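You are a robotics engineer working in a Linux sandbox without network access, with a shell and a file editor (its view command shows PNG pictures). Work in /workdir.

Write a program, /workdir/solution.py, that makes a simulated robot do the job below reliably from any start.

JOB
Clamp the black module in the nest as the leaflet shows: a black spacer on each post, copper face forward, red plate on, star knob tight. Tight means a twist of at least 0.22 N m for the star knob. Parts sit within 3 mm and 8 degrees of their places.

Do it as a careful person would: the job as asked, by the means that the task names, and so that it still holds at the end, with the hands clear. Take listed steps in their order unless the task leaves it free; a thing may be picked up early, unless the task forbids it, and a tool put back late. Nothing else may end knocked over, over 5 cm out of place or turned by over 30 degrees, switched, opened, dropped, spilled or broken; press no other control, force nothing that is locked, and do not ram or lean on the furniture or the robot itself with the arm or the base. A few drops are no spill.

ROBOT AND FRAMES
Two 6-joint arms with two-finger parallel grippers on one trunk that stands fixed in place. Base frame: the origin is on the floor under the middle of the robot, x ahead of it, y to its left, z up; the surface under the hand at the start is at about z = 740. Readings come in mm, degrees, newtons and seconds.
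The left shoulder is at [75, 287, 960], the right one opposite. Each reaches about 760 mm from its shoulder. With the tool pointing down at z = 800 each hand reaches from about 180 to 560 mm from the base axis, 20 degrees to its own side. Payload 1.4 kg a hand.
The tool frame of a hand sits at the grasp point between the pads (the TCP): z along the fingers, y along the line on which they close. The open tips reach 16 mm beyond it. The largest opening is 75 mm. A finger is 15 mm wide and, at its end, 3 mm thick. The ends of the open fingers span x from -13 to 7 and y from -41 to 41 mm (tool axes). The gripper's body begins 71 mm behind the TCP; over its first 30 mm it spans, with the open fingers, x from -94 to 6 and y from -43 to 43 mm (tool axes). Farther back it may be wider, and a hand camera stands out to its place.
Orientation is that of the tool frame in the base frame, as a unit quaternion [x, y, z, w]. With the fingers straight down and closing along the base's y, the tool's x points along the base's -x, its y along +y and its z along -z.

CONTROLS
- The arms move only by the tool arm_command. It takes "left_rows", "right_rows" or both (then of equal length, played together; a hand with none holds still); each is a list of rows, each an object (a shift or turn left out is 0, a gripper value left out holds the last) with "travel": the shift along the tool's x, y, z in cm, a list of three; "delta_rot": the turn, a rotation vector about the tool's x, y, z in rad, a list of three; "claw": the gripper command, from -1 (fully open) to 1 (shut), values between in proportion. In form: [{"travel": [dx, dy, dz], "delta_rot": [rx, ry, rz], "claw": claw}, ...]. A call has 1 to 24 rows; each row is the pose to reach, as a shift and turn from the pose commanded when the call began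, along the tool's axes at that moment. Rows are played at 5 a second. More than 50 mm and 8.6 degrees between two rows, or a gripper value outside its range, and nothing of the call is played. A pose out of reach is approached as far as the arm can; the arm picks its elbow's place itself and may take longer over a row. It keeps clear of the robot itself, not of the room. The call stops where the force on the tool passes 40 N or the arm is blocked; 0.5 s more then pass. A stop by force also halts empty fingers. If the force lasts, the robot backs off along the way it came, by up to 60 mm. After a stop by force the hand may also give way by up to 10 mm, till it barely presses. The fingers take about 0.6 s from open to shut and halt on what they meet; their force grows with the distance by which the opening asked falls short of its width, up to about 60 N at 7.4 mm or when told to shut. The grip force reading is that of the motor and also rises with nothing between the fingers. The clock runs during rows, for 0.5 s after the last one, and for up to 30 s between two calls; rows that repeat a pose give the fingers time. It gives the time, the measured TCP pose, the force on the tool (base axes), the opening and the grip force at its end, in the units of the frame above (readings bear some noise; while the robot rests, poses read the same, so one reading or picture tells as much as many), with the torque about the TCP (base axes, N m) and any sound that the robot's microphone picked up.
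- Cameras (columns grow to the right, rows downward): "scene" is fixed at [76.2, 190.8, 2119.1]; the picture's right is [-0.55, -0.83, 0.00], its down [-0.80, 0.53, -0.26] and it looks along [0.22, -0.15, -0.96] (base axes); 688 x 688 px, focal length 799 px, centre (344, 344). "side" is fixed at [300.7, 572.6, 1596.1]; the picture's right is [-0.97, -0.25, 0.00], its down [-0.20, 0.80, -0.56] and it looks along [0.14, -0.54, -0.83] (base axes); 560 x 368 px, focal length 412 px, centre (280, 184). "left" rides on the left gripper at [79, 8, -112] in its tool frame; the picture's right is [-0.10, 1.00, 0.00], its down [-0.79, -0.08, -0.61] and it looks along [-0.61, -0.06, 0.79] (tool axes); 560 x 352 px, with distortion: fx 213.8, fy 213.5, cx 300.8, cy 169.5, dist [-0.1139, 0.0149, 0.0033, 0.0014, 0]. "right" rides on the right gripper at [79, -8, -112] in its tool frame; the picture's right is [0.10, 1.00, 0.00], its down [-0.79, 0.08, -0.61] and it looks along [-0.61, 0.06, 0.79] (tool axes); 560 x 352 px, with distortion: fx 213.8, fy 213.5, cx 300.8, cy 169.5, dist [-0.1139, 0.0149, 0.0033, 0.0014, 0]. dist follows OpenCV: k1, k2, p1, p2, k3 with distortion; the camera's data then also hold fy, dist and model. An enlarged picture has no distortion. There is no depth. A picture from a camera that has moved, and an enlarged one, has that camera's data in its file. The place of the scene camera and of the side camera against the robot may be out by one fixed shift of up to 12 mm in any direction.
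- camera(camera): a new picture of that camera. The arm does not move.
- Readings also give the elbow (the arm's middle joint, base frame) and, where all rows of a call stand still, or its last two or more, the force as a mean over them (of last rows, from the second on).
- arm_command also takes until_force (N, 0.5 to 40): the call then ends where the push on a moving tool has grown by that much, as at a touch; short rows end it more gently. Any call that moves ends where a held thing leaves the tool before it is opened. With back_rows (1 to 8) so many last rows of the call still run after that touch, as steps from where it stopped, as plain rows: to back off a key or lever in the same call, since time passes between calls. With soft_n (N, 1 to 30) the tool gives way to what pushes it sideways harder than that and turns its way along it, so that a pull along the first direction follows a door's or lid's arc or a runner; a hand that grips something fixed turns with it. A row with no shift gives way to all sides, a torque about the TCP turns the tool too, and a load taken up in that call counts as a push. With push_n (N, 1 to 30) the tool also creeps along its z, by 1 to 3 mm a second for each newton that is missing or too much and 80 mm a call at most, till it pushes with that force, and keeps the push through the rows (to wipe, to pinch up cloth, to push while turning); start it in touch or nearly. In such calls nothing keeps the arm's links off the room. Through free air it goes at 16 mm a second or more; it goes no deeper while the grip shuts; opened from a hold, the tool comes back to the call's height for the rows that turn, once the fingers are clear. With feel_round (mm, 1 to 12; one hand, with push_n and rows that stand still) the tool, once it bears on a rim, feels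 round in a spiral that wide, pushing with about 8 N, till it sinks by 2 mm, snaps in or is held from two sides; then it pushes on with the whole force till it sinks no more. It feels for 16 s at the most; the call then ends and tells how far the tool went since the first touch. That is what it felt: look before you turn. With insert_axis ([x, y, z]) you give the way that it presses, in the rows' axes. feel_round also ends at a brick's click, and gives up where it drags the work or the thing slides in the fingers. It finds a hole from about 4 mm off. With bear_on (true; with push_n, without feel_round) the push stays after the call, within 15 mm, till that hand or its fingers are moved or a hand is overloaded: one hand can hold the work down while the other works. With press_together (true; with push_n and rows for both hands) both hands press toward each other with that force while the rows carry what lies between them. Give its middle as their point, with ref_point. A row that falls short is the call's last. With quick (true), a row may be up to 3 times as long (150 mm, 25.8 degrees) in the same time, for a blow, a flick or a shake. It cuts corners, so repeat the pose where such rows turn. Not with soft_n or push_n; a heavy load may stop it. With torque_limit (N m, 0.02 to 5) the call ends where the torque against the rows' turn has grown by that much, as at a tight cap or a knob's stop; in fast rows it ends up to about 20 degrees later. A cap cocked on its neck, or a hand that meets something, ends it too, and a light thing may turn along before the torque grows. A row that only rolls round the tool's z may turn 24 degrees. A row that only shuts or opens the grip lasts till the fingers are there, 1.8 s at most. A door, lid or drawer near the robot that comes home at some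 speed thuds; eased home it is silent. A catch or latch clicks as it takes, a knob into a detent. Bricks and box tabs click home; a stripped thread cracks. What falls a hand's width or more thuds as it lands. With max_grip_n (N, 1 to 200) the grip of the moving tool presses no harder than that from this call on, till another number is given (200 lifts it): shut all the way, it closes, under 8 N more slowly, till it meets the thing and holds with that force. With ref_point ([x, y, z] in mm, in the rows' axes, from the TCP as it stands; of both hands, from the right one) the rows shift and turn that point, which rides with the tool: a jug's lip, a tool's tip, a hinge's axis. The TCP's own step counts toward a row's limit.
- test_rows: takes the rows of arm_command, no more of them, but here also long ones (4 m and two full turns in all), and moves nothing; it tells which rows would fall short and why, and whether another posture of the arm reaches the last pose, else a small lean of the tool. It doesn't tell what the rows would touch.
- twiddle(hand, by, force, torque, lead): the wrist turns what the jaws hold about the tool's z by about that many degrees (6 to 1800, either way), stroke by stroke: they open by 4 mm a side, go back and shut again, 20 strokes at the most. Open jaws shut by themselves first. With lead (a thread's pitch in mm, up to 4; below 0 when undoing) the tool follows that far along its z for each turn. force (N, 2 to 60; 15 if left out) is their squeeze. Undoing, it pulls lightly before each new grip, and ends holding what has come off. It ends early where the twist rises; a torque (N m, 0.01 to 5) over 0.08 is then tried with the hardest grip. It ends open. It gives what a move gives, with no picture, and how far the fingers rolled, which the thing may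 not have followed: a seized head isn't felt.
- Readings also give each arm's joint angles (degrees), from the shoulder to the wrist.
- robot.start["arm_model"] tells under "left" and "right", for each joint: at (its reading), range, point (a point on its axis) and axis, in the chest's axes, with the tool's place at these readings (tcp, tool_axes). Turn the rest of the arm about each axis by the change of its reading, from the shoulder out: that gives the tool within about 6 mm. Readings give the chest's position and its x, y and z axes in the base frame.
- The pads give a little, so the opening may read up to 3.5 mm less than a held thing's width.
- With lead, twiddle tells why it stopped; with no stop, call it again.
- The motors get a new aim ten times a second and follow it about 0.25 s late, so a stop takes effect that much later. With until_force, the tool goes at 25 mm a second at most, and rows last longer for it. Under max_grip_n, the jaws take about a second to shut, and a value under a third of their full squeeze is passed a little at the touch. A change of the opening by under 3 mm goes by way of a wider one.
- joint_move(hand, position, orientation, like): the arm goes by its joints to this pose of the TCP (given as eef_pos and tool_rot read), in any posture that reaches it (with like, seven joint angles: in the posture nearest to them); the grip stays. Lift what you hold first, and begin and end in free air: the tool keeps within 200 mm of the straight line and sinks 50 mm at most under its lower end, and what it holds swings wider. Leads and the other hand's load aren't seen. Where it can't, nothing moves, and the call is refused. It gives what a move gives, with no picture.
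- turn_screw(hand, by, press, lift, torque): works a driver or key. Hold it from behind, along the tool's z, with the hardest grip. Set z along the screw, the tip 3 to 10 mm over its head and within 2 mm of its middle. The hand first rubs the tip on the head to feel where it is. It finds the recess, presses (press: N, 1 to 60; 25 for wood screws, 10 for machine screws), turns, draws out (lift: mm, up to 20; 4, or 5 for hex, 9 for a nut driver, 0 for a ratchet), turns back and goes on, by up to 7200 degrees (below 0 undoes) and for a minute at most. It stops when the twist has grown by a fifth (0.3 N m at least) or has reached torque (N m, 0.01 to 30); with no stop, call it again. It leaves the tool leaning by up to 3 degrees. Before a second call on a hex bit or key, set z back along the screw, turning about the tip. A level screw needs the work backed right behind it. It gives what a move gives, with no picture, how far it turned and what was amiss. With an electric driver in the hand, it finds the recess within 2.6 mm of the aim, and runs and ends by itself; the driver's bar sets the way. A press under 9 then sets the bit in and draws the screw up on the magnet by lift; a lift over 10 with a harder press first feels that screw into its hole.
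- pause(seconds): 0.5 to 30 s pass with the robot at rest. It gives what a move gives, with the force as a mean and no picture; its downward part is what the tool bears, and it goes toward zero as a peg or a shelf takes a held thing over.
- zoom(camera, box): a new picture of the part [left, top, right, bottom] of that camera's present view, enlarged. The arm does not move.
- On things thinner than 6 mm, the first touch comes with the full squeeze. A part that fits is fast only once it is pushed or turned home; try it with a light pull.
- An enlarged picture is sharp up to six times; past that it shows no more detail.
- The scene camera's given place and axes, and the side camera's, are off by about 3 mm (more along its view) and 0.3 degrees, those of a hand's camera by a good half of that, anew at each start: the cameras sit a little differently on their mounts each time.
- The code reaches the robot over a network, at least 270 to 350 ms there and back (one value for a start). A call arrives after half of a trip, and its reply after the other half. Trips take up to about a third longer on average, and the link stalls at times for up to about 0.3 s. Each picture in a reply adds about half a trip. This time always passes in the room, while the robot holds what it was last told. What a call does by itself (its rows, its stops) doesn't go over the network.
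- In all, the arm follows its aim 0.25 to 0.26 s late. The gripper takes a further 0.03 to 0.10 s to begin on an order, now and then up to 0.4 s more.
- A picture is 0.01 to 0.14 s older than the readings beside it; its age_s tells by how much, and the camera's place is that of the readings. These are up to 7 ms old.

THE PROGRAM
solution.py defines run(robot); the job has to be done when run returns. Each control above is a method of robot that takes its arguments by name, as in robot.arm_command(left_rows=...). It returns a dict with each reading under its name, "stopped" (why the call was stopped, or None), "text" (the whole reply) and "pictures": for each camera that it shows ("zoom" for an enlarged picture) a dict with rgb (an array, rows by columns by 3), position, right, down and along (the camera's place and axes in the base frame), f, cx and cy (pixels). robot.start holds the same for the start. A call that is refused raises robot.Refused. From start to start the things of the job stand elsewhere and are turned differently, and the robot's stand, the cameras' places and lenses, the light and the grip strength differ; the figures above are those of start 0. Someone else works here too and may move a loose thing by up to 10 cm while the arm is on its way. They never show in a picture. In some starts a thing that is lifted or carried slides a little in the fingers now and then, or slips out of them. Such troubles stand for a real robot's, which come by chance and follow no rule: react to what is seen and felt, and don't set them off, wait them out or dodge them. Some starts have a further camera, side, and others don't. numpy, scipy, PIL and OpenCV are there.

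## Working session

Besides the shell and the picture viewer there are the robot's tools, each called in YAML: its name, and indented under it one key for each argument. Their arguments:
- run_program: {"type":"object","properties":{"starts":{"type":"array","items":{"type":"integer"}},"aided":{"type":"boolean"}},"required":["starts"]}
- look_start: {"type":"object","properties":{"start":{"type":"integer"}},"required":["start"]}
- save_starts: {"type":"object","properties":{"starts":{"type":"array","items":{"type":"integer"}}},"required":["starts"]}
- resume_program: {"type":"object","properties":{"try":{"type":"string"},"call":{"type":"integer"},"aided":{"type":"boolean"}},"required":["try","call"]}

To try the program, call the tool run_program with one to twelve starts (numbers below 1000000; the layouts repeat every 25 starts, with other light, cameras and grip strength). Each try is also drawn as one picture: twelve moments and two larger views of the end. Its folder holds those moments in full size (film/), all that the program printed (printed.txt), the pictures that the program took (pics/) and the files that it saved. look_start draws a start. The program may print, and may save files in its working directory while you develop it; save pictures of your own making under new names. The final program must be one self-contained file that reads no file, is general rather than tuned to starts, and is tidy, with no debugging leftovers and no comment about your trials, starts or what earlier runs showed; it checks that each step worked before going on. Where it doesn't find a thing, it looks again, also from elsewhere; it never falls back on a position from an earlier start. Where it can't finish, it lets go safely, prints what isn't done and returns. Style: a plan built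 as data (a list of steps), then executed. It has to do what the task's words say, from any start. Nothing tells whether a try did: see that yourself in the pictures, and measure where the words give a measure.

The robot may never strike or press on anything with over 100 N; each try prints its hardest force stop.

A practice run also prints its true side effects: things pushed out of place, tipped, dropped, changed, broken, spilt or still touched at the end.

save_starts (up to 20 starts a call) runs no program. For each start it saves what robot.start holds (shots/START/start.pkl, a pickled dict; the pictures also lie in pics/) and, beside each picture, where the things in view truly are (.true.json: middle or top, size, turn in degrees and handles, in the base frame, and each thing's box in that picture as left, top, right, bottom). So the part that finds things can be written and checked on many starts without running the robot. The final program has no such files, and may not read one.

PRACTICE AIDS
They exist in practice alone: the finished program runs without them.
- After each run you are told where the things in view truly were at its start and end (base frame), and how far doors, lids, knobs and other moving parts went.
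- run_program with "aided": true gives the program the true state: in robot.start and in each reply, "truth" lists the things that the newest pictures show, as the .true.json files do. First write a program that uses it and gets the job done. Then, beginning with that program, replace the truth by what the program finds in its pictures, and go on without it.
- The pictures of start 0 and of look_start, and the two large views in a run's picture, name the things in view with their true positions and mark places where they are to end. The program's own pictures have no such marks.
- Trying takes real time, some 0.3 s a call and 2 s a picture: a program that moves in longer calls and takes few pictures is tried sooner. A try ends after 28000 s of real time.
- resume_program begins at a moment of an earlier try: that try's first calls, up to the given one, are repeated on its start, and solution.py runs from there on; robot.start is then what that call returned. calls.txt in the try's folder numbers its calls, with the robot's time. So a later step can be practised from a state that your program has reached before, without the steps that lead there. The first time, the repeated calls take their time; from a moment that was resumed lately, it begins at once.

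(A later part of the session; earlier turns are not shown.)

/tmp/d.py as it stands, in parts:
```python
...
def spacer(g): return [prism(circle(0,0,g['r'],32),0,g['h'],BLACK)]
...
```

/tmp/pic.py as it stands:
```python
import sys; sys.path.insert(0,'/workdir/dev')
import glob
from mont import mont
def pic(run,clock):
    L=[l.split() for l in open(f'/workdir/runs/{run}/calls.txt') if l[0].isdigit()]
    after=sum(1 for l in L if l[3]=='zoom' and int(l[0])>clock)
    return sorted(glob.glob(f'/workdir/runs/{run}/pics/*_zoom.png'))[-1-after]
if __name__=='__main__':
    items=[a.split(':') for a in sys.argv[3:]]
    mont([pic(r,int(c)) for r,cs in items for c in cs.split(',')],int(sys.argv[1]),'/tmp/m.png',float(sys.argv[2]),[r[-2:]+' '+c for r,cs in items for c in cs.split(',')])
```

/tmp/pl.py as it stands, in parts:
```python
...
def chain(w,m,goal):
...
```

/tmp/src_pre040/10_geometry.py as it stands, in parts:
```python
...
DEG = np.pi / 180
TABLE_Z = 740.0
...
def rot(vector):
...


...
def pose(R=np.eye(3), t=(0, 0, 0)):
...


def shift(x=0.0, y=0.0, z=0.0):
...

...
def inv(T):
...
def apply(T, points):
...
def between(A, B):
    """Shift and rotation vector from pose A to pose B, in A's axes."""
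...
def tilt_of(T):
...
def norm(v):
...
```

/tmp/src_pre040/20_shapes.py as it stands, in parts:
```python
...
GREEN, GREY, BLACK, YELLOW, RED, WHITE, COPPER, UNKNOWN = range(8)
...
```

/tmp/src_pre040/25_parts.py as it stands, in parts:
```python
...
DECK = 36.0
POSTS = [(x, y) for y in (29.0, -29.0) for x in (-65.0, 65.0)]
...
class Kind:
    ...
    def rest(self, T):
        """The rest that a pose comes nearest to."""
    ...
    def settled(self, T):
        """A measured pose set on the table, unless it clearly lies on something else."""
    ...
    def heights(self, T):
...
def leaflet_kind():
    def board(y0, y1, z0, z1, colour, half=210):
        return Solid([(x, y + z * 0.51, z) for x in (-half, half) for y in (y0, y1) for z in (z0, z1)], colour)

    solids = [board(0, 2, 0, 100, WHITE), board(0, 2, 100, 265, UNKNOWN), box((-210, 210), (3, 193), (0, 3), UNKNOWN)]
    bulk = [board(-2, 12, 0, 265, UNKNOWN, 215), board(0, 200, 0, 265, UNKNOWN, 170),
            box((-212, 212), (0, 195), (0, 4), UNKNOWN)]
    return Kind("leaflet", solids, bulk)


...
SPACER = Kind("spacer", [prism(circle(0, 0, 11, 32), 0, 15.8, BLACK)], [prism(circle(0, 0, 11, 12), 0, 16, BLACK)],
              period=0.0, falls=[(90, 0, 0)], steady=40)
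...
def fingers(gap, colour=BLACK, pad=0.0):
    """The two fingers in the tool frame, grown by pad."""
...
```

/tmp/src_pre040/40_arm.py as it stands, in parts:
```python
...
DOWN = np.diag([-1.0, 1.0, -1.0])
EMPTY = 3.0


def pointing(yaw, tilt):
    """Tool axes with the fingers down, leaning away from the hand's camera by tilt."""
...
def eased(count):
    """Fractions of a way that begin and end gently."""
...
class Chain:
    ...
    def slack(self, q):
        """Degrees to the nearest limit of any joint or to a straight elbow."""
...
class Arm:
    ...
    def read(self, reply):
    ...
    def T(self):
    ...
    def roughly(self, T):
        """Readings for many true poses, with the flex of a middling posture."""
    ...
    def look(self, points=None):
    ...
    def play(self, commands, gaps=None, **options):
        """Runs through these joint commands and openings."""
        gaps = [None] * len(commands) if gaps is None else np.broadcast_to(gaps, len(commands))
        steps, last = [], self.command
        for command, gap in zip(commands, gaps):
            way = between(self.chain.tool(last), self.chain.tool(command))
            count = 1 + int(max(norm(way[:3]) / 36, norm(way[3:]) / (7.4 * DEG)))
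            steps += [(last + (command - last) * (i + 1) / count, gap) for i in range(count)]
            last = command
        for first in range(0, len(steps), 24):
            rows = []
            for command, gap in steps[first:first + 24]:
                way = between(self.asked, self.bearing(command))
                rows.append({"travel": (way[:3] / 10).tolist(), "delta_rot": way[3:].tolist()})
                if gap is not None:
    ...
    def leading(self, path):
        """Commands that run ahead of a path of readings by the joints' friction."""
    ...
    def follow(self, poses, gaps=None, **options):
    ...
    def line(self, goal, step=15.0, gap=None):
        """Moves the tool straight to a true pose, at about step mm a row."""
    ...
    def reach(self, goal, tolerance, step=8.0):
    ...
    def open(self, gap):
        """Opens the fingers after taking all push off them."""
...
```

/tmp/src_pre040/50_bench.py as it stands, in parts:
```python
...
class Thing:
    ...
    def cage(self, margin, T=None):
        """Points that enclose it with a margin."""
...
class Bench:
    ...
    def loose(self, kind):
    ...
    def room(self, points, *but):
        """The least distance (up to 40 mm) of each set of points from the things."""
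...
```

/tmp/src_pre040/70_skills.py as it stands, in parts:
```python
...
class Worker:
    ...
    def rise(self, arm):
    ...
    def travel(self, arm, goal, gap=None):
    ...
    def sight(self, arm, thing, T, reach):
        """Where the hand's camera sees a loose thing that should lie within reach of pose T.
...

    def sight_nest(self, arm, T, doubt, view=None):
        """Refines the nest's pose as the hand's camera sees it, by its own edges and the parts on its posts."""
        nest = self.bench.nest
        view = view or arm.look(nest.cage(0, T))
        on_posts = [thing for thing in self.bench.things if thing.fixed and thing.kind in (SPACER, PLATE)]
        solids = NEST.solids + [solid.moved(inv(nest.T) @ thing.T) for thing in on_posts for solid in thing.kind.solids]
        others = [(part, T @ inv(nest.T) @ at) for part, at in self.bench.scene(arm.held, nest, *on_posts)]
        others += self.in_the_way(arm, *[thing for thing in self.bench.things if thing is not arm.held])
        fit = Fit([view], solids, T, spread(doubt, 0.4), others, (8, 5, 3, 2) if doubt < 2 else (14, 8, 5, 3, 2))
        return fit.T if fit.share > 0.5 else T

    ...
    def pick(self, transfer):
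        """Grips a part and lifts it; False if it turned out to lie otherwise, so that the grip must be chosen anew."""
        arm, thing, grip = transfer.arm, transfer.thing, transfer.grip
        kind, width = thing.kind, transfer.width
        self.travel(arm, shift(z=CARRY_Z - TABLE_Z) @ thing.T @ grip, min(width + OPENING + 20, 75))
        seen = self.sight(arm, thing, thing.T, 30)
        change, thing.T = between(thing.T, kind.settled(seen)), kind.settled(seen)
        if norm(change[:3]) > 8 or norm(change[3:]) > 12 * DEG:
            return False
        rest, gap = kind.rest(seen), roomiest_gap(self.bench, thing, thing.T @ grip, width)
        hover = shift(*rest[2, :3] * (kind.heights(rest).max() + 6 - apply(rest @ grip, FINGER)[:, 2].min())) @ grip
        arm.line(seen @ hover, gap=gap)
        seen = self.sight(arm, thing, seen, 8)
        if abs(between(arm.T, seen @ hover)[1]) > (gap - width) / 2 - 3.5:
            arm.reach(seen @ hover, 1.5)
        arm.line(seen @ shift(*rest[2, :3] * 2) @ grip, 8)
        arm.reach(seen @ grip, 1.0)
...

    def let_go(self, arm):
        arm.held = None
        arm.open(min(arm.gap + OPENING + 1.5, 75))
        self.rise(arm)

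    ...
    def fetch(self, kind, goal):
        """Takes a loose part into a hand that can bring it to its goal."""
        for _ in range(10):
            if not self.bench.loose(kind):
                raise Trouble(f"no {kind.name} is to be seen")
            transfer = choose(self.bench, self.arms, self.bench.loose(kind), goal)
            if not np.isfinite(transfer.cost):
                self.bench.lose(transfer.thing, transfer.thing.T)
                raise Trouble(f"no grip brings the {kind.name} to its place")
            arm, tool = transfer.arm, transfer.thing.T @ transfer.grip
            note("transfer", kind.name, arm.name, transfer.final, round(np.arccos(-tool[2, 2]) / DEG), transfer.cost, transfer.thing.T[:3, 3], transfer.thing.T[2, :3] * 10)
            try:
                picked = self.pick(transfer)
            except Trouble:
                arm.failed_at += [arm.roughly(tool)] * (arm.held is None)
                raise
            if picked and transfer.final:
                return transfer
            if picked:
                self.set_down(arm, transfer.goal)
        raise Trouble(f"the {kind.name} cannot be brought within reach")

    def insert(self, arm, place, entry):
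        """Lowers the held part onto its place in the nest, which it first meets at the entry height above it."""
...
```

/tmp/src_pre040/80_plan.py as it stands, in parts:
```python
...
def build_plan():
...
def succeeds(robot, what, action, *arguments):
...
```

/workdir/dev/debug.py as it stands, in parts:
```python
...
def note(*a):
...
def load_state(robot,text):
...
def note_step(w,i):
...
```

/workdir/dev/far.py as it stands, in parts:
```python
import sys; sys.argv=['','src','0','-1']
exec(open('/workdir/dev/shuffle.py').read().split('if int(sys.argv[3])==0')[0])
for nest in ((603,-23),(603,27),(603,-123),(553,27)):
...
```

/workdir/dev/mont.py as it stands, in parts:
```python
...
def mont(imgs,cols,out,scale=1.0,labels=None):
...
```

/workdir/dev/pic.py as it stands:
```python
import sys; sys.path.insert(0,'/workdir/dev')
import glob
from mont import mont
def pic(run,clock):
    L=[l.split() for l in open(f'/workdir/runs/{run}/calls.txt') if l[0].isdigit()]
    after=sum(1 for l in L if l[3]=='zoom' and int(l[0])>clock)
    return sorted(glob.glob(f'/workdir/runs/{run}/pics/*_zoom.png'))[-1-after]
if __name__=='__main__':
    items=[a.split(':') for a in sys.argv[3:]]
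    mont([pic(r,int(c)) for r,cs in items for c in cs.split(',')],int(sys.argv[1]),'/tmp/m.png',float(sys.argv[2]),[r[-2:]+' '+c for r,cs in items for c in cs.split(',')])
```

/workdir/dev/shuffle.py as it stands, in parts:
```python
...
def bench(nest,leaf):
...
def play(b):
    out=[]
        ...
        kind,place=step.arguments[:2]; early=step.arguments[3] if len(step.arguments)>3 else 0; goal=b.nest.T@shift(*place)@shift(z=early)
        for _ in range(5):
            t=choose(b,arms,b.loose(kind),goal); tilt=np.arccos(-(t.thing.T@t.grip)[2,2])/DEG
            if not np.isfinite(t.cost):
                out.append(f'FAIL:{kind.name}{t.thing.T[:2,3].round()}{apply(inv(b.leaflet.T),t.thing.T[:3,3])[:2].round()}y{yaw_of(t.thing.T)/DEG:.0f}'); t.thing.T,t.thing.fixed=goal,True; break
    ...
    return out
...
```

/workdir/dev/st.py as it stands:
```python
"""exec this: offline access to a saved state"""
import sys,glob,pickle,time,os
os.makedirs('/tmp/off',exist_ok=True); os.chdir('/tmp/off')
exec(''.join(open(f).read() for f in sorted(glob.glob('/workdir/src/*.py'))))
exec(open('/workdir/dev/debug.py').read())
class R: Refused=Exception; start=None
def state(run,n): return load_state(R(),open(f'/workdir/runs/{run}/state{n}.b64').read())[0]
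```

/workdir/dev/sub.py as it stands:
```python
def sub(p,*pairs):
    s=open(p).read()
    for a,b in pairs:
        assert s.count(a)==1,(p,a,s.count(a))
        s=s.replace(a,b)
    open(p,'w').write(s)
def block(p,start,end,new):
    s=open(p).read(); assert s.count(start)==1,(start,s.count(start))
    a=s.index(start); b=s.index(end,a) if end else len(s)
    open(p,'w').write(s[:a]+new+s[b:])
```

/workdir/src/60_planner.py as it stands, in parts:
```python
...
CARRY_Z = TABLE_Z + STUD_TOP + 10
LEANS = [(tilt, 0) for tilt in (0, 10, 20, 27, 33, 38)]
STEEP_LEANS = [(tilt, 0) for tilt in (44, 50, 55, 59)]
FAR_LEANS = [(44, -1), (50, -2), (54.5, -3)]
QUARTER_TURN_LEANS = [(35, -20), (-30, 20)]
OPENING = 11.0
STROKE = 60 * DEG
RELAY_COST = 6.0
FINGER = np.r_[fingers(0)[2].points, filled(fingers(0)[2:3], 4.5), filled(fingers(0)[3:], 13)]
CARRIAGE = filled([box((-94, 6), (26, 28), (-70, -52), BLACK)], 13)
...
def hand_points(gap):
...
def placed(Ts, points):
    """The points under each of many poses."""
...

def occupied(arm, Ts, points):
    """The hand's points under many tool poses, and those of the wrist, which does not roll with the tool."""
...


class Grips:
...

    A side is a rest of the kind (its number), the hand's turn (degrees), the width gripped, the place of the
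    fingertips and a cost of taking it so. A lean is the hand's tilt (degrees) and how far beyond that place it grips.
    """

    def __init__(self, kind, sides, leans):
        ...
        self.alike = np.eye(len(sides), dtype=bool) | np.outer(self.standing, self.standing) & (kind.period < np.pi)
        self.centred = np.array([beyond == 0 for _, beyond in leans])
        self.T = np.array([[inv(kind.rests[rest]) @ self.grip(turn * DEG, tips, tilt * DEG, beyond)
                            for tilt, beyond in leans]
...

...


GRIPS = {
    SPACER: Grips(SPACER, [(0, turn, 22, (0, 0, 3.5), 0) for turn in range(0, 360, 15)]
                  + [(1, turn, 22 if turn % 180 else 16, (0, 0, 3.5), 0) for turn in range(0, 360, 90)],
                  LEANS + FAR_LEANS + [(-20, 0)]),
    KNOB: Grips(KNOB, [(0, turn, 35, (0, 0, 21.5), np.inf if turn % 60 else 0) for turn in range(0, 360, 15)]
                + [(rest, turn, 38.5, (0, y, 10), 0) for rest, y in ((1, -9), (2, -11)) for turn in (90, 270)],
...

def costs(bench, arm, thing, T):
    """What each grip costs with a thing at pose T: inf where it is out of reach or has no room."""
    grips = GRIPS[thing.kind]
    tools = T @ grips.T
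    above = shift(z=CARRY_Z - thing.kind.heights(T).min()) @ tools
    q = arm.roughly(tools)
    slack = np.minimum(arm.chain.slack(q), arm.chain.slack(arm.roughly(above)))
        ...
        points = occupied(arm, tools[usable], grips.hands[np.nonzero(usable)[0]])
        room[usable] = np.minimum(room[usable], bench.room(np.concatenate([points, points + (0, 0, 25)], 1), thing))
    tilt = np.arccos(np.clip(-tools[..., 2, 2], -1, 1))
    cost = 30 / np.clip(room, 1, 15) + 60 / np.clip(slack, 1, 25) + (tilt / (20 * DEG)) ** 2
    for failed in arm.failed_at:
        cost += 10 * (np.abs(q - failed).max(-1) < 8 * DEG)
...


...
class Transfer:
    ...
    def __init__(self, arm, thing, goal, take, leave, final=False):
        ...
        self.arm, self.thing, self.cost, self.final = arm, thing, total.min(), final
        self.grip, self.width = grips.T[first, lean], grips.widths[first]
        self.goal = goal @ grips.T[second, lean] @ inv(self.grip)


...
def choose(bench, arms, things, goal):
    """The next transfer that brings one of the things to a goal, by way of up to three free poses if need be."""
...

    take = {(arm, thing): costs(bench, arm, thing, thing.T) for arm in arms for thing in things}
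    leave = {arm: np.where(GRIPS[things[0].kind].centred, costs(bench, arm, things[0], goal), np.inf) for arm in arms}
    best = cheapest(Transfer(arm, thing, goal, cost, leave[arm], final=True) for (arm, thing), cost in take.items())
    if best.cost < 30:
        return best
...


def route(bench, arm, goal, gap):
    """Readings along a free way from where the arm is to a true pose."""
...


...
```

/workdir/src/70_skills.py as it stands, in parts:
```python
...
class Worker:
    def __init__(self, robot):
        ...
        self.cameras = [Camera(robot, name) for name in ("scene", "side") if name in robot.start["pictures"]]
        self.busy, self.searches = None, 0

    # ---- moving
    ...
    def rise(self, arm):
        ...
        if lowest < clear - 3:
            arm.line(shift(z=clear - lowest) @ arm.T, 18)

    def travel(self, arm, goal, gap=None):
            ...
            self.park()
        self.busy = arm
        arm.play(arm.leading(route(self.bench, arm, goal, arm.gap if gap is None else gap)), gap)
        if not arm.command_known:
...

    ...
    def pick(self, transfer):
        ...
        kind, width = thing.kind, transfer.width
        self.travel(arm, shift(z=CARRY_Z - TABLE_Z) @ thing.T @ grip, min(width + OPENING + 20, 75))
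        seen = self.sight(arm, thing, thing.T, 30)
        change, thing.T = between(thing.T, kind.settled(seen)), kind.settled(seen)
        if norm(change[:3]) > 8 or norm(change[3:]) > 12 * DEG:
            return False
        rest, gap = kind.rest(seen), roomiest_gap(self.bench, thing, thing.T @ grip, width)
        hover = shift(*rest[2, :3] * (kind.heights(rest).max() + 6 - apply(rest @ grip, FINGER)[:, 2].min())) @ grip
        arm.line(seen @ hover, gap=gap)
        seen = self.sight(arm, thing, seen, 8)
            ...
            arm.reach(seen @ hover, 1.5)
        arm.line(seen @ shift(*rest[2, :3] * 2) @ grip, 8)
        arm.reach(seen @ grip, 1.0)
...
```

View /tmp/m.png

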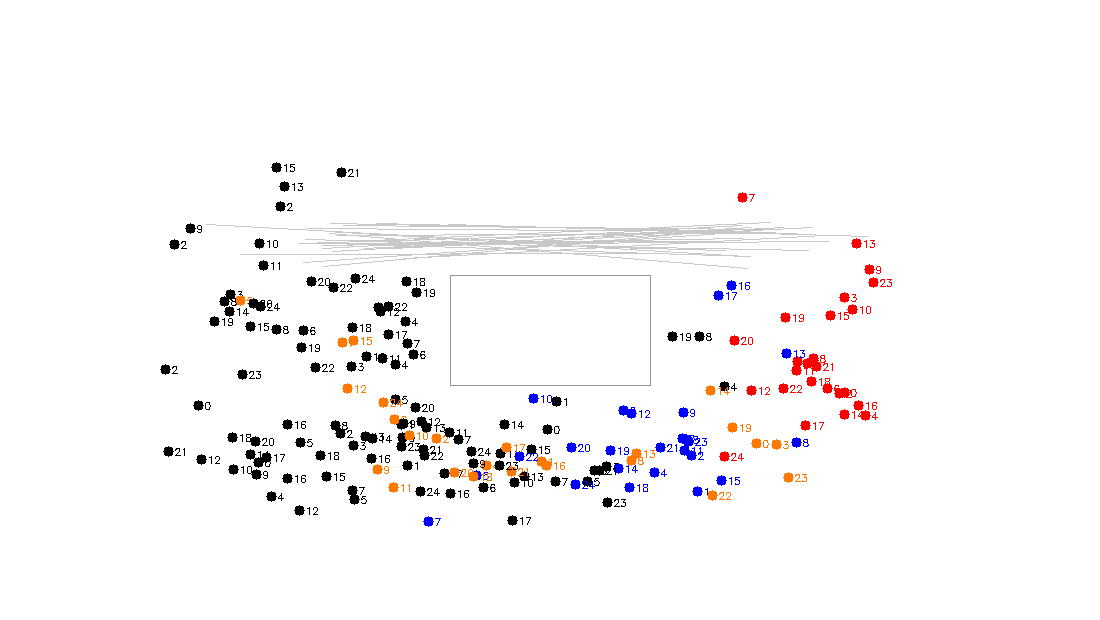

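```bash
cd /workdir && export OMP_NUM_THREADS=1 && cat src/10_geometry.py | sed -n 1,89p && python3 - <<'E'
exec(open('dev/sub.py').read())
sub('src/25_parts.py',("board(-2, 12, 0, 265, UNKNOWN, 215)","board(-2, 12, 0, 265, UNKNOWN, 212)"))
sub('src/60_planner.py',
("FAR_LEANS = [(44, -1), (50, -2), (54.5, -3)]","FAR_LEANS = [(44, -1), (50, -2), (54, -3), (54.5, -6.5)]"),
("def occupied(",'''def raised(Ts, height, slant=0.0):
    """Tool poses lifted by a height; with a slant they are also drawn back along the fingers."""
    Ts = shift(z=height) @ Ts
    Ts[..., :2, 3] -= Ts[..., :2, 2] * height * np.expand_dims(slant, -1)
    return Ts


def occupied('''),
("""A lean is the hand's tilt (degrees) and how far beyond that place it grips.
""","""A lean is the hand's tilt (degrees) and how far beyond that place it grips.
    A grip that falls short of it is reached at a slant, and only serves to bring a far thing nearer.
"""),
("        self.centred = np.array([beyond == 0 for _, beyond in leans])\n",
 "        self.short = -np.array(leans)[:, 1]\n        self.slants = 1.5 * (self.short > 0)\n"),
("(0, 0, 3.5), 0) for turn in range(0, 360, 15)]\n                  + [(1","(0, 0, 3.5), 0) for turn in range(0, 360, 10)]\n                  + [(1"),
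("    above = shift(z=CARRY_Z - thing.kind.heights(T).min()) @ tools\n","    above = raised(tools, CARRY_Z - thing.kind.heights(T).min(), grips.slants)\n"),
("""        room[usable] = np.minimum(room[usable], bench.room(np.concatenate([points, points + (0, 0, 25)], 1), thing))
""","""        nearing = points + (raised(tools, 25, grips.slants) - tools)[usable][:, None, :3, 3]
        room[usable] = np.minimum(room[usable], bench.room(np.concatenate([points, nearing], 1), thing))
"""),
("+ (tilt / (20 * DEG)) ** 2\n","+ (tilt / (20 * DEG)) ** 2 + grips.short ** 2 / 6\n"),
("        self.grip, self.width = grips.T[first, lean], grips.widths[first]\n","        self.grip, self.width, self.slant = grips.T[first, lean], grips.widths[first], grips.slants[lean]\n"),
("np.where(GRIPS[things[0].kind].centred, costs(bench, arm, things[0], goal), np.inf)","np.where(GRIPS[things[0].kind].short, np.inf, costs(bench, arm, things[0], goal))"))
sub('src/70_skills.py',
("        self.busy, self.searches = None, 0\n","        self.busy, self.searches, self.slant = None, 0, 0.0\n"),
("arm.line(shift(z=clear - lowest) @ arm.T, 18)","arm.line(raised(arm.T, clear - lowest, self.slant), 18)"),
("        self.busy = arm\n        arm.play(arm.leading(route","        self.busy, self.slant = arm, 0.0\n        arm.play(arm.leading(route"),
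("        self.travel(arm, shift(z=CARRY_Z - TABLE_Z) @ thing.T @ grip, min(width + OPENING + 20, 75))\n",
 "        self.travel(arm, raised(thing.T @ grip, CARRY_Z - TABLE_Z, transfer.slant), min(width + OPENING + 20, 75))\n        self.slant = transfer.slant\n"),
("        if norm(change[:3]) > 8 or norm(change[3:]) > 12 * DEG:\n","        if norm(change[:3]) > 8 or norm(change[3:]) > 12 * DEG or arm.chain.slack(arm.roughly(thing.T @ grip)) < 0:\n"),
("""        hover = shift(*rest[2, :3] * (kind.heights(rest).max() + 6 - apply(rest @ grip, FINGER)[:, 2].min())) @ grip
""","""        overlap = kind.heights(rest).max() - apply(rest @ grip, FINGER)[:, 2].min()
        hover, near = (inv(rest) @ raised(rest @ grip, height, self.slant) for height in (overlap + 6, 2))
"""),
("arm.line(seen @ shift(*rest[2, :3] * 2) @ grip, 8)","arm.line(seen @ near, 8)"))
sub('src/40_arm.py',
("EMPTY = 3.0\n","EMPTY = 3.0\nLEAST_BEND = 8 * DEG\n"),
("""        for command, gap in zip(commands, gaps):
""","""        for command, gap in zip(commands, gaps):
            command = command + np.array([0, -0.5, 1, -0.5, 0, 0]) * max(LEAST_BEND - command[2], 0)
"""))
E
cat > /tmp/a.py <<'E'
exec(open('/workdir/dev/st.py').read())
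for run,n in(('040_start21',122),('040_start15',127)):
    w=state(run,n); b=w.bench; arm=w.arms[0]; th=b.loose(SPACER)[0]
    c=costs(b,arm,th,th.T); g=GRIPS[SPACER]
    for i,j in zip(*np.nonzero(np.isfinite(c))):
        t=th.T@g.T[i,j]; pts=occupied(arm,t[None],g.hands[i][None]); print(run,i,j,round(c[i,j]),(arm.roughly(t)/DEG).round(),b.room(pts,th))
    t=choose(b,w.arms,[th],b.nest.T@shift(*POSTS[3],DECK)); print(t.cost,t.slant,t.goal[:3,3])
E
python3 /tmp/a.py
```

```text
"""Clamps the black module in the nest: four spacers, the module, the red plate and the star knob.

The parts are found by fitting their shapes to the pictures. Each arm learns its own errors from views
of the nest, and every pick and insertion is then steered and checked by the camera on the hand.
"""
import itertools
from collections import namedtuple
from contextlib import suppress

import cv2
import numpy as np
from scipy.ndimage import binary_dilation, binary_erosion, binary_opening, label, maximum_filter
from scipy.optimize import least_squares
from scipy.spatial import ConvexHull
from scipy.spatial.transform import Rotation

DEG = np.pi / 180
TABLE_Z = 740.0


class Trouble(Exception):
    """A step did not work; the text says what was seen or felt."""


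# ---------------------------------------------------------------- poses (4 x 4, mm)

def rot(vector):
    return cv2.Rodrigues(np.asarray(vector, float))[0]


def rotvec(R):
    return Rotation.from_matrix(R).as_rotvec()


def pose(R=np.eye(3), t=(0, 0, 0)):
    T = np.eye(4)
    T[:3, :3], T[:3, 3] = R, t
    return T


def shift(x=0.0, y=0.0, z=0.0):
    return pose(t=(x, y, z))


def upright(x, y, z, yaw):
    return pose(rot([0, 0, yaw]), (x, y, z))


def inv(T):
    return pose(T[:3, :3].T, -T[:3, :3].T @ T[:3, 3])


def apply(T, points):
    return np.asarray(points, float) @ T[:3, :3].T + T[:3, 3]


def nudge(six):
    """The pose with this shift and rotation vector."""
    return pose(rot(six[3:]), six[:3])


def between(A, B):
    """Shift and rotation vector from pose A to pose B, in A's axes."""
    D = inv(A) @ B
    return np.r_[D[:3, 3], rotvec(D[:3, :3])]


def adjoint(T):
    """Turns a small nudge in the axes of pose T into the same nudge in the axes that T is given in."""
    R = T[:3, :3]
    return np.block([[R, np.cross(T[:3, 3], R.T).T], [np.zeros((3, 3)), R]])


def yaw_of(T):
    return np.arctan2(T[1, 0] - T[0, 1], T[0, 0] + T[1, 1])


def tilt_of(T):
    return np.arccos(np.clip(T[2, 2], -1, 1))


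def norm(v):
    return float(np.linalg.norm(v))


def spread(mm, degrees):
    """Standard deviations of a pose; each argument is one number or three."""
    return np.r_[np.broadcast_to(mm, 3), np.broadcast_to(degrees, 3) * DEG].astype(float)

040_start21 16 9 41 [-8. 87. 14. 27.  4.  4.] [6.2]
040_start21 17 9 41 [-10.  87.  14.  27.  -5.  -3.] [2.5]
99.33423507068062 1.5 [ 468. -208.  740.]
040_start15 32 7 22 [10. 76. 27. 52. 46. 59.] [4.7]
040_start15 32 8 26 [11. 75. 32. 47. 50. 58.] [8.2]
040_start15 32 9 39 [12. 74. 33. 46. 51. 58.] [10.6]
040_start15 33 8 24 [10. 66. 51. 26. 45. 44.] [4.6]
040_start15 33 9 38 [11. 66. 53. 25. 45. 44.] [7.9]
040_start15 34 9 36 [ 9. 61. 64. 10. 38. 32.] [3.8]
55.05567470252132 1.5 [348. -64. 740.]
```

```bash
cd /workdir && cat dev/mk.py; grep -l load_state dev/p*.py; head -c 900 dev/p8.py | cut -c1-200; sed -n 120,126p runs/040_start21/calls.txt | cut -c1-120
```

```text
"""usage: mk.py [extra dev files or state.b64...]  -> solution.py = src + extras"""
import glob,sys
s=''.join(open(f).read() for f in sorted(glob.glob('/workdir/src/*.py')))
for f in sys.argv[1:]: s+='\n\n'+(f'STATE={open(f).read()!r}' if f.endswith('.b64') else open(f).read())
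compile(s,'solution.py','exec'); open('/workdir/solution.py','w').write(s); print(len(s.splitlines()),'lines')
dev/p2.py
dev/p3.py
dev/p5.py
dev/p9.py
# practice probe: let go of the module and of the plate once each, somewhere on the way; tip the knob over
_travel=Worker.travel; _dropped=[]
def _t(self,a,goal,gap=None):
    if a.held is not None and a.held.kind in DROP and a.held.kind not in _dropped:
        _dropped.append(a.held.kind)
        rng=np.random.default_rng(int(abs(self.robot.start['left_eef_pos'][0]*10))+len(_dropped)+int(1000*self.robot.start['pictures']['scene']['f']))
        way=route(self.bench,a,goal,a.gap); frac=rng.uniform(0,1.0)*(a.held.kind is not KNOB); k=min(int(frac*len(way)),len(way))
        if k: a.play(a.leading(way[:k]))
        M=a.T@a.grip; lean=rng.uniform(-12,12) if a.held.kind is MODULE else rng.uniform(-5,5)
        if a.held.kind is KNOB: a.line(shift(z=-62)@a.T@nudge([0,0,0,0,(25 if a.T[2,0]>-.3 else -25)*DEG,0]))
        else: a.line(M@nudge([0,0,0,lean*DEG,0,0])@inv(a.grip))
        h=a.held;
120 235.7 s arm_command
121 237.4 s arm_command
122 237.7 s zoom
123 239.8 s arm_command
124 241.6 s arm_command
125 243.8 s arm_command
126 244.1 s zoom
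```

```bash
cd /workdir && export OMP_NUM_THREADS=1 && cat > dev/cont.py <<'E'
# practice: go on with the plan from a saved state
def run(robot):
    worker,first=load_state(robot,STATE); robot=worker.robot; plan=build_plan()
    for done, step in list(enumerate(plan))[first:globals().get('LAST',99)+1]:
        for _ in range(3):
            note_step(worker, done)
            if succeeds(robot, step.text, step.skill, worker, *step.arguments): break
            for _ in range(3):
                if succeeds(robot, "free the hand", worker.recover): break
        else:
            print('gave up'); return
    print('done')
E
python3 dev/mk.py dev/debug.py runs/040_start21/state122.b64 dev/cont.py
```

```text
1766 lines
```

resume_program:
  try: "040_start21"
  call: 122

```text
start 21: the program ran to its end; ended at 262 s after 15 calls; force stops 0; side effects: none; picture: runs/041_start21/film.png
truly, at the start (base frame, mm): sample module middle [462.0, 16.0, 761.0], turned -128.0 degrees; clamp plate middle [567.0, -289.0, 750.0], turned 147.0 degrees; nest spacer middle [463.0, -72.0, 748.0], turned -168.0 degrees; nest spacer middle [484.0, 104.0, 748.0], turned -14.0 degrees; nest spacer middle [482.0, 359.0, 748.0], turned -147.0 degrees; nest spacer middle [761.0, 186.0, 748.0], turned -46.0 degrees; star knob middle [486.0, -133.0, 757.0], turned 116.0 degrees; electronic load middle [533.0, 720.0, 799.0], turned -90.0 degrees; long sleeve middle [548.0, -725.0, 773.0], turned -90.0 degrees
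truly, at the end (base frame, mm): sample module middle [462.0, 16.0, 761.0], turned -128.0 degrees; clamp plate middle [567.0, -289.0, 750.0], turned 147.0 degrees; nest spacer middle [632.0, -88.0, 784.0], turned 178.0 degrees; nest spacer middle [632.0, 42.0, 784.0], turned -19.0 degrees; nest spacer middle [574.0, 42.0, 784.0], turned -178.0 degrees; nest spacer middle [761.0, 186.0, 748.0], turned -46.0 degrees; star knob middle [486.0, -133.0, 757.0], turned 116.0 degrees; nest leaflet middle [782.0, -74.0, 873.0], turned -91.0 degrees
Trouble (put a spacer on post 4): no grip brings the spacer to its place
Trouble (put a spacer on post 4): no grip brings the spacer to its place
Trouble (put a spacer on post 4): no grip brings the spacer to its place
gave up
```

```bash
cd /workdir && export OMP_NUM_THREADS=1 && cut -c1-170 runs/041_start21/log.txt | head -30; ls runs/041_start21; python3 dev/pic.py 2 1 041_start21:125,126
```

```text
[122] STEP 4 put a spacer on post 4
[122] STATE 4
[122] transfer spacer left False 54 99.33 [754.9 176.  740. ] [ 0.  0. 10.]
[124]  fit 1 sight 0.98 50 [-5.2  1.1 -1.9 -0.  -0.  -0. ]
[124] sight [(0.98, 50, 0.99)]
[124] TROUBLE put a spacer on post 4 no grip brings the spacer to its place
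[125] STEP 4 put a spacer on post 4
[125] STATE 4
[128] transfer spacer left False 54 105.81 [756.6 175.7 740. ] [ 0.  0. 10.]
[130]  fit 2 sight 1.0 51 [ 5.5 -1.2 -1.8  0.   0.   0. ]
[130] sight [(1.0, 51, 0.99)]
[130] TROUBLE put a spacer on post 4 no grip brings the spacer to its place
[131] STEP 4 put a spacer on post 4
[131] STATE 4
[134] transfer spacer left False 54 100.99 [756.  175.5 740. ] [ 0.  0. 10.]
[136]  fit 3 sight 1.0 48 [ 5.1 -1.  -1.8  0.1  0.  -0. ]
[136] sight [(1.0, 48, 0.99)]
[136] TROUBLE put a spacer on post 4 no grip brings the spacer to its place
calls.txt
f001.jpg
f001.pkl
f002.jpg
f002.pkl
f003.jpg
f003.pkl
film
film.png
log.txt
pics
printed.txt
solution.py
state122.b64
state125.b64
state131.b64
```

```bash
cd /workdir && export OMP_NUM_THREADS=1 && cat > dev/p15.py <<'E'
def run(robot):
    w,first=load_state(robot,STATE); b=w.bench; arm=w.arms[0]; th=b.loose(SPACER)[0]
    d=th.T[:2,3]-arm.chain.base[:2]; turn=np.arctan2(d[1],d[0]); ahead=np.array([np.cos(turn),np.sin(turn),0]); gap=40
    best=None
    for side in(-1,1):
        R=pointing(turn,TILT*DEG)@rot([0,0,side*90*DEG]); tips=np.array([(0,s*(gap/2+2.6),16) for s in(-1,1)])@R.T; tip=tips[tips[:,2].argmin()]
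        g=pose(R,7*ahead+(0,0,16)-tip); t=shift(*th.T[:3,3])@g
        pts=occupied(arm,np.array([t,shift(*-70*ahead)@t]),hand_points(gap)); r=b.room(pts,th)
        note(side,(arm.roughly(t)/DEG),arm.chain.slack(arm.roughly(t)),r,pts[...,2].min()-TABLE_Z)
        if best is None or r.min()>best[0]: best=r.min(),g
    g=best[1]
    def tool(T,back,up): return shift(*(T[:3,3]-back*ahead+(0,0,up)))@g
    w.travel(arm,tool(th.T,50,60),gap)
    seen=w.sight(arm,th,th.T,30); note('seen',seen[:3,3])
    arm.line(tool(seen,0,14)); seen=w.sight(arm,th,seen,8); note('seen',seen[:3,3],(arm.T-tool(seen,0,0))[:3,3],arm.q/DEG)
    arm.reach(tool(seen,0,12),1.5); note((arm.T-tool(seen,0,0))[:3,3],arm.q/DEG,arm.force)
    arm.line(tool(seen,0,-PRESS),4); note('pressed',(arm.T-tool(seen,0,0))[:3,3],arm.q/DEG,arm.force); arm.look(th.cage(30))
    for k in(1,2):
        arm.follow([tool(seen,35*(k-1+e),-PRESS) for e in eased(8)]); note('drawn',(arm.T-tool(seen,35*k,0))[:3,3],arm.q/DEG,arm.force); arm.look(th.cage(30,shift(*-35*k*ahead)@seen))
    arm.line(shift(z=40)@arm.T,8)
    th.T=shift(*-70*ahead)@th.T
    try: note(w.sight(arm,th,th.T,30)[:3,3]-th.T[:3,3])
    except Trouble as e: note(e)
E
echo "TILT,PRESS=74,8" > /tmp/par.py; python3 dev/mk.py dev/debug.py runs/040_start21/state122.b64 dev/p15.py /tmp/par.py
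```

```text
1780 lines
```

resume_program:
  try: "040_start21"
  call: 122

```text
start 21: the program ran to its end; ended at 255 s after 14 calls; force stops 0; side effects: none; picture: runs/042_start21/film.png
truly, at the start (base frame, mm): sample module middle [462.0, 16.0, 761.0], turned -128.0 degrees; clamp plate middle [567.0, -289.0, 750.0], turned 147.0 degrees; nest spacer middle [463.0, -72.0, 748.0], turned -168.0 degrees; nest spacer middle [484.0, 104.0, 748.0], turned -14.0 degrees; nest spacer middle [482.0, 359.0, 748.0], turned -147.0 degrees; nest spacer middle [761.0, 186.0, 748.0], turned -46.0 degrees; star knob middle [486.0, -133.0, 757.0], turned 116.0 degrees; electronic load middle [533.0, 720.0, 799.0], turned -90.0 degrees; long sleeve middle [548.0, -725.0, 773.0], turned -90.0 degrees
truly, at the end (base frame, mm): sample module middle [462.0, 16.0, 761.0], turned -128.0 degrees; clamp plate middle [567.0, -289.0, 750.0], turned 147.0 degrees; nest spacer middle [632.0, -88.0, 784.0], turned 178.0 degrees; nest spacer middle [632.0, 42.0, 784.0], turned -19.0 degrees; nest spacer middle [574.0, 42.0, 784.0], turned -178.0 degrees; nest spacer middle [724.0, 188.0, 748.0], turned -43.0 degrees; star knob middle [486.0, -133.0, 757.0], turned 116.0 degrees; nest leaflet middle [782.0, -74.0, 873.0], turned -91.0 degrees
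```

```bash
cd /workdir && export OMP_NUM_THREADS=1 && cut -c1-170 runs/042_start21/log.txt | head -30; python3 - <<'E'
import sys,glob; sys.path.insert(0,'dev')
from mont import mont
f=sorted(glob.glob('runs/042_start21/pics/*_zoom.png'))[-6:]; mont(f,3,'/tmp/m.png',0.7,[x[-12:-9] for x in f])
E
```

```text
[122] -1 [ -4.7  82.2  44.4 -18.8   4.8 -88.2] 28.83 [39.7 40. ] 12.25
[122] 1 [-13.8  81.8  45.4 -19.4  -4.   89.3] 28.73 [-2.8 31.7] 12.25
[125]  fit 1 sight 1.0 57 [-4.4 -0.8 -2.8 -0.  -0.   0. ]
[125] sight [(1.0, 57, 0.97)]
[125] seen [757.  178.  737.2]
[127]  fit 2 sight 0.97 88 [-0.2  3.4 -1.  -0.2  0.   0. ]
[127] sight [(0.97, 88, 1.0)]
[127] seen [757.6 174.7 736.2] [-1.   3.3 14.4] [ -4.4  80.4  44.4 -17.8   5.1 -88.2]
[128] [ 0.3  0.7 11.5] [ -4.7  81.3  43.2 -17.3   4.9 -88.4] [-7.7  1.   4.6]
[129] pressed [ 3.4 -0.3  1.4] [ -4.9  84.4  40.3 -18.7   4.3 -88.3] [-7.   1.2  4.2]
[131] drawn [ 3.6 -0.8  3.2] [ -4.5  76.9  58.5 -30.2   4.7 -88.2] [ 9.3 -0.8 -4.1]
[133] drawn [-0.5 -1.  -9.2] [ -4.2  72.2  72.6 -37.6   5.2 -88. ] [ 6.6 -1.7 -6.2]
[136]  fit 3 sight 1.0 44 [-4.1 -1.  -2.1 -0.  -0.   0. ]
[136] sight [(1.0, 44, 0.98)]
[136] [35.8 -8.4 -2.1]
```

View /tmp/m.png

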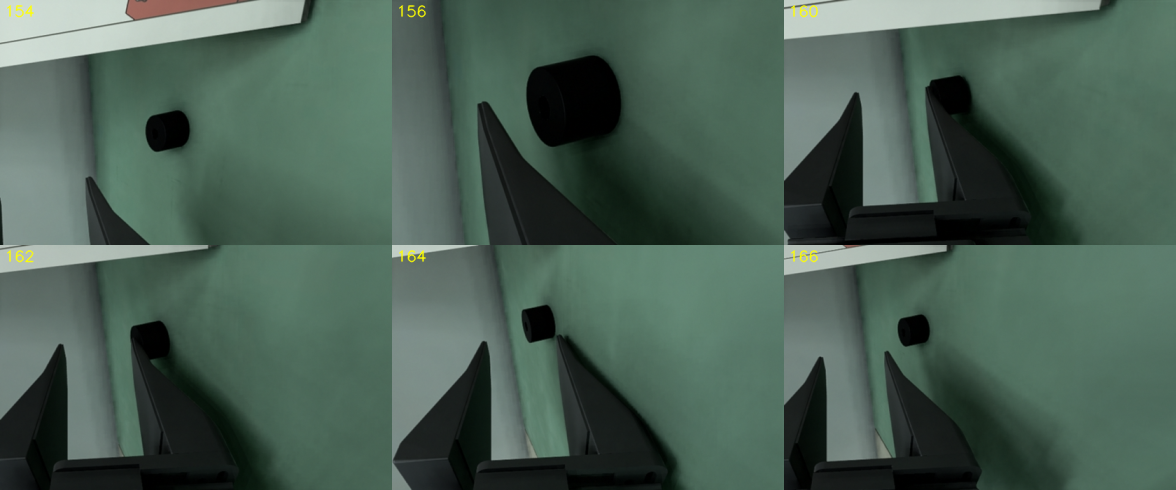

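```bash
cd /workdir && export OMP_NUM_THREADS=1 && python3 - <<'E'
exec(open('dev/sub.py').read())
sub('dev/p15.py',("7*ahead+(0,0,16)-tip","OVER*ahead+(0,0,16-(OVER-11)*np.tan((80-TILT)*DEG))-tip"),("for k in(1,2):","for k in(1,2,3):"),("th.T=shift(*-70*ahead)","th.T=shift(*-105*ahead)"))
E
echo "TILT,PRESS,OVER=65,8,18" > /tmp/par.py; python3 dev/mk.py dev/debug.py runs/040_start21/state122.b64 dev/p15.py /tmp/par.py
```

```text
1780 lines
```

resume_program:
  try: "040_start21"
  call: 122

```text
start 21: the program ran to its end; ended at 261 s after 17 calls; force stops 0; side effects: none; picture: runs/043_start21/film.png
truly, at the start (base frame, mm): sample module middle [462.0, 16.0, 761.0], turned -128.0 degrees; clamp plate middle [567.0, -289.0, 750.0], turned 147.0 degrees; nest spacer middle [463.0, -72.0, 748.0], turned -168.0 degrees; nest spacer middle [484.0, 104.0, 748.0], turned -14.0 degrees; nest spacer middle [482.0, 359.0, 748.0], turned -147.0 degrees; nest spacer middle [761.0, 186.0, 748.0], turned -46.0 degrees; star knob middle [486.0, -133.0, 757.0], turned 116.0 degrees; electronic load middle [533.0, 720.0, 799.0], turned -90.0 degrees; long sleeve middle [548.0, -725.0, 773.0], turned -90.0 degrees
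truly, at the end (base frame, mm): sample module middle [462.0, 16.0, 761.0], turned -128.0 degrees; clamp plate middle [567.0, -289.0, 750.0], turned 147.0 degrees; nest spacer middle [632.0, -88.0, 784.0], turned 178.0 degrees; nest spacer middle [632.0, 42.0, 784.0], turned -19.0 degrees; nest spacer middle [574.0, 42.0, 784.0], turned -178.0 degrees; nest spacer middle [679.0, 197.0, 748.0], turned -44.0 degrees; star knob middle [486.0, -133.0, 757.0], turned 116.0 degrees; nest leaflet middle [782.0, -74.0, 873.0], turned -91.0 degrees
```

```bash
cd /workdir && export OMP_NUM_THREADS=1 && cut -c1-170 runs/043_start21/log.txt | head -30; python3 - <<'E'
import sys,glob; sys.path.insert(0,'dev')
from mont import mont
f=sorted(glob.glob('runs/043_start21/pics/*_zoom.png'))[-6:]; mont(f,3,'/tmp/m.png',0.7,[x[-12:-9] for x in f])
E
```

```text
[122] -1 [ -4.9  84.9  29.4   2.6   4.2 -87.5] 17.52 [39.5 40. ] 14.12
[122] 1 [-13.6  84.3  30.7   1.8  -3.6  88.8] 18.56 [-4.9 24.6] 14.12
[125]  fit 1 sight 0.72 39 [-1.9 -0.3 -1.  -0.  -0.  -0. ]
[125] sight [(0.72, 39, 0.94)]
[125] seen [753.7 176.9 739. ]
[127]  fit 2 sight 0.96 99 [-2.6  2.4 -3.2 -0.1 -0.1 -0. ]
[127] sight [(0.96, 99, 1.0)]
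[127] seen [756.5 174.8 735.8] [-3.3  1.5 16.5] [ -4.8  82.1  31.2   2.8   4.7 -87.2]
[129] [-0.3 -0.  11.1] [ -5.   84.   28.4   3.7   4.1 -87.7] [-8.   0.6  1.8]
[130] pressed [ 2.  -0.8  1.2] [ -5.1  86.8  26.    2.2   4.1 -87.6] [-11.8   1.4   3.9]
[132] drawn [ 4.9 -1.2  4. ] [ -4.8  76.6  49.  -11.9   4.5 -87.3] [ 7.3 -0.9 -1.6]
[134] drawn [ 5.  -1.1  5. ] [ -4.3  69.6  65.  -20.5   5.1 -87.4] [ 6.2 -1.  -2.4]
[136] drawn [ 5.8 -1.3  5.5] [ -4.   64.5  78.1 -29.1   5.1 -87.1] [ 4.6 -0.1 -2. ]
[139]  fit 3 sight 1.0 45 [-2.6 -1.2 -2.2 -0.  -0.   0. ]
[139] sight [(1.0, 45, 0.98)]
[139] [24.2 -5.3 -2.2]
```

View /tmp/m.png

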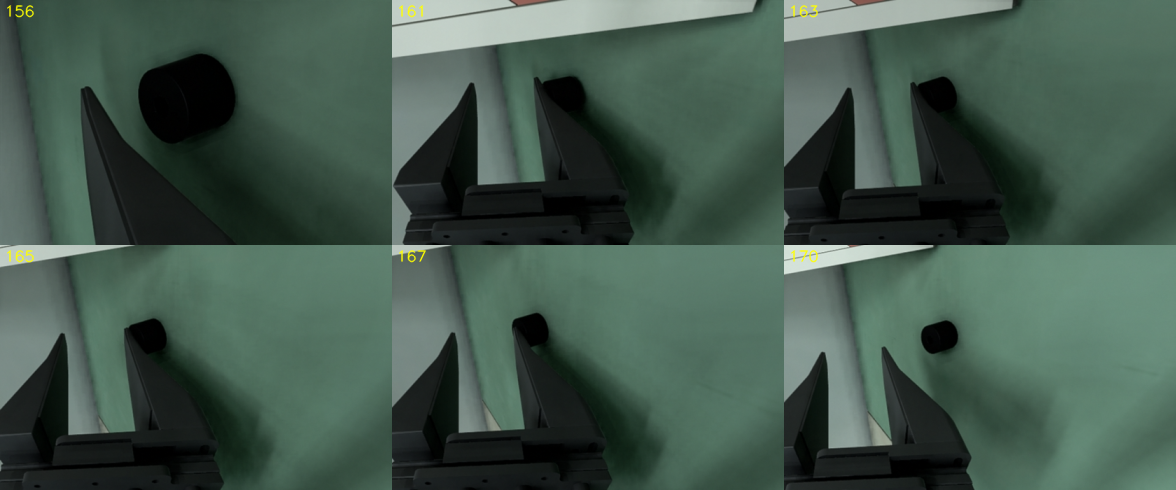

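```bash
cd /workdir && export OMP_NUM_THREADS=1 && cp /tmp/src_pre040/{25_parts,60_planner,70_skills}.py src/ && python3 - <<'E'
exec(open('dev/sub.py').read())
sub('src/60_planner.py',
("LEANS = [(tilt, 0) for tilt in (0, 10, 20, 27, 33, 38)]\nFAR_LEANS = [(44, -1), (50, -2), (54.5, -3)]\n",
 "LEANS = [(tilt, 0) for tilt in (0, 10, 20, 27, 33, 38)]\nFAR_LEANS = [(tilt, 0) for tilt in (44, 50, 55, 59)]\n"),
("LEANS + FAR_LEANS + [(-20, 0)]","LEANS + [(-20, 0)]"),
("RELAY_COST = 6.0\n","RELAY_COST, EASY = 6.0, 30.0\nHOOK_GAP, DRAW, FOLLOWS = 40.0, 90.0, 0.75\n"),
("    if best.cost < 30:","    if best.cost < EASY:"),
("""def costs(bench, arm, thing, T):
""",'''def hook(turn, side):
    """The tool pose, rolled onto one side, in which the lower finger lies over a spacer's far rim."""
    R = pointing(turn, 65 * DEG) @ rot([0, 0, side * np.pi / 2])
    return pose(R, rot([0, 0, turn]) @ (18, 0, 14) - R @ (0, SIDE * side * (HOOK_GAP / 2 + 2.6), 16))


HOOKS = np.array([hook(turn * DEG, side) for turn in range(0, 360, 15) for side in (-1, 1)])


def drawn(tool, distance):
    """The level shift by a distance against the way in which the fingers point."""
    return shift(*-distance * tool[:2, 2] / norm(tool[:2, 2]))


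def crampedness(room, slack):
    return 30 / np.clip(room, 1, 15) + 60 / np.clip(slack, 1, 25)


def costs(bench, arm, thing, T):
'''),
("cost = 30 / np.clip(room, 1, 15) + 60 / np.clip(slack, 1, 25) + (tilt","cost = crampedness(room, slack) + (tilt"),
("""def route(bench""",'''def choose_hook(bench, arms, spacer):
    """An arm and a hook with which a standing spacer can be drawn to where it is easier to grip, or None."""
    def gripping(T):
        return min(costs(bench, arm, spacer, T).min() for arm in arms)

    best, least = None, gripping(spacer.T) - 3
    for arm, grip in itertools.product(arms if tilt_of(spacer.T) < 0.1 else (), HOOKS):
        shifts = np.array([drawn(spacer.T @ grip, distance) for distance in np.linspace(0, DRAW, 5)])
        tools = np.concatenate([shift(z=height) @ shifts @ spacer.T @ grip for height in (-8, 30, CARRY_Z - TABLE_Z)])
        slack, end = arm.chain.slack(arm.roughly(tools)).min(), drawn(tools[0], FOLLOWS * DRAW) @ spacer.T
        if slack > 3 and any(norm(spot[:2] - end[:2, 3]) < 25 for spot in bench.spots):
            room = min(bench.room(occupied(arm, tools, hand_points(HOOK_GAP)), spacer).min(),
                       bench.room(placed(shifts @ spacer.T, SPACER.corners), spacer).min())
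            cost = crampedness(room, slack) + min(gripping(end), 40) if room > 3 else np.inf
            if cost < least:
                best, least = (arm, spacer, grip), cost
    return best


def route(bench'''),
("        self.centred = np.array([beyond == 0 for _, beyond in leans])\n","        self.centred = np.array([beyond == 0 for _, beyond in leans])\n"))
sub('src/70_skills.py',
("""    def sight_nest(self""",'''    def resight(self, arm, thing):
        """Where a loose part is seen before it is touched; None if it lies otherwise than was planned for."""
        seen, planned = self.sight(arm, thing, thing.T, 30), thing.T
        thing.T = thing.kind.settled(seen)
        change = between(planned, thing.T)
        return seen if norm(change[:3]) < 8 and norm(change[3:]) < 12 * DEG else None

    def sight_nest(self'''),
("""        seen = self.sight(arm, thing, thing.T, 30)
        change, thing.T = between(thing.T, kind.settled(seen)), kind.settled(seen)
        if norm(change[:3]) > 8 or norm(change[3:]) > 12 * DEG:
""","""        seen = self.resight(arm, thing)
        if seen is None or arm.chain.slack(arm.roughly(thing.T @ grip)) < 0:
"""),
("""    def let_go(self""",'''    def draw_in(self, arm, spacer, grip):
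        """Draws a spacer toward the arm under one fingertip, and looks how far it has followed."""
        tool = spacer.T @ grip
        self.travel(arm, shift(z=CARRY_Z - TABLE_Z) @ drawn(tool, DRAW / 2) @ tool, HOOK_GAP)
        seen = self.resight(arm, spacer)
        if seen is None:
            return
        arm.line(shift(z=14) @ seen @ grip)
        tool = self.sight(arm, spacer, seen, 8) @ grip
        arm.reach(shift(z=12) @ tool, 1.5)
        arm.line(shift(z=-8) @ tool, 4)
        arm.follow([shift(z=-8) @ drawn(tool, DRAW * part) @ tool for part in eased(20)])
        note("drawn", (arm.T - drawn(tool, DRAW) @ tool)[:3, 3], arm.force)
        spacer.T = drawn(tool, FOLLOWS * DRAW) @ spacer.T
        self.rise(arm)
        self.resight(arm, spacer)

    def let_go(self'''),
("""            if not np.isfinite(transfer.cost):
""","""            hooking = kind is SPACER and transfer.cost > EASY and choose_hook(self.bench, self.arms, transfer.thing)
            if hooking:
                note("hook", hooking[0].name, transfer.cost, transfer.thing.T[:3, 3])
                self.draw_in(*hooking)
                continue
            if not np.isfinite(transfer.cost):
"""))
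s=open('dev/shuffle.py').read()
s=s.replace("""            if not np.isfinite(t.cost):""","""            h=kind is SPACER and t.cost>EASY and choose_hook(b,arms,t.thing)
            if h: out.append(f'HOOK{h[0].name[0].upper()}:{t.cost:.0f}'); t.thing.T=drawn(t.thing.T@h[2],FOLLOWS*DRAW)@t.thing.T; continue
            if not np.isfinite(t.cost):""").replace("for _ in range(5):","for _ in range(7):")
open('dev/shuffle.py','w').write(s)
E
python3 - <<'E'
import numpy as np,cv2
rot=lambda v:cv2.Rodrigues(np.array(v,float))[0]
R=rot([0,-65*np.pi/180,0])@np.diag([-1.,1,-1])@rot([0,0,np.pi/2]); print('side +1: y axis',R[:,1])
E
```

```text
side +1: y axis [4.22618262e-01 6.12323400e-17 9.06307787e-01]
```

```bash
cd /workdir && export OMP_NUM_THREADS=1 && sed -i 's/SIDE \* side/-side/' src/60_planner.py && time python3 dev/shuffle.py src 0 0 | grep -E "HOOK|FAIL|LOOP|44|50|55|59|sL38|sR38" && time python3 dev/shuffle.py src 1 80
```

```text
0 sL27:19 sR27:21 sL20:17 sL27:20 mR44:29 pR44:25 kL33:15 TL38:11 1s
13 sL10:16 sR20:18 sL0:15 sL38:28 mR10:18 pR10:28> pL10:12 kR20:11 TL10:8 2s
15 sL20:17 sL27:20 sL10:16 HOOKL:inf sL33:25 mL10:22 pR27:22 kL20:12 TL27:9 1s
21 sL38:24 sR33:22 sL27:20 HOOKL:inf HOOKL:57 sL27:38> sR27:19 mR55:41 pR20:38> pR38:19 kR38:18 TR50:14 5s
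24 sR20:17 sR10:16 sL20:18 sR38:23 mR0:26 pR10:13 kR10:10 TR10:8 1s
bad 0 of 80
real	0m43.014s
user	0m41.856s
sys	0m1.138s

real	2m33.411s
user	2m26.746s
sys	0m6.071s
```

```bash
cd /workdir && export OMP_NUM_THREADS=1 && python3 dev/mk.py dev/debug.py
```

```text
1803 lines
```

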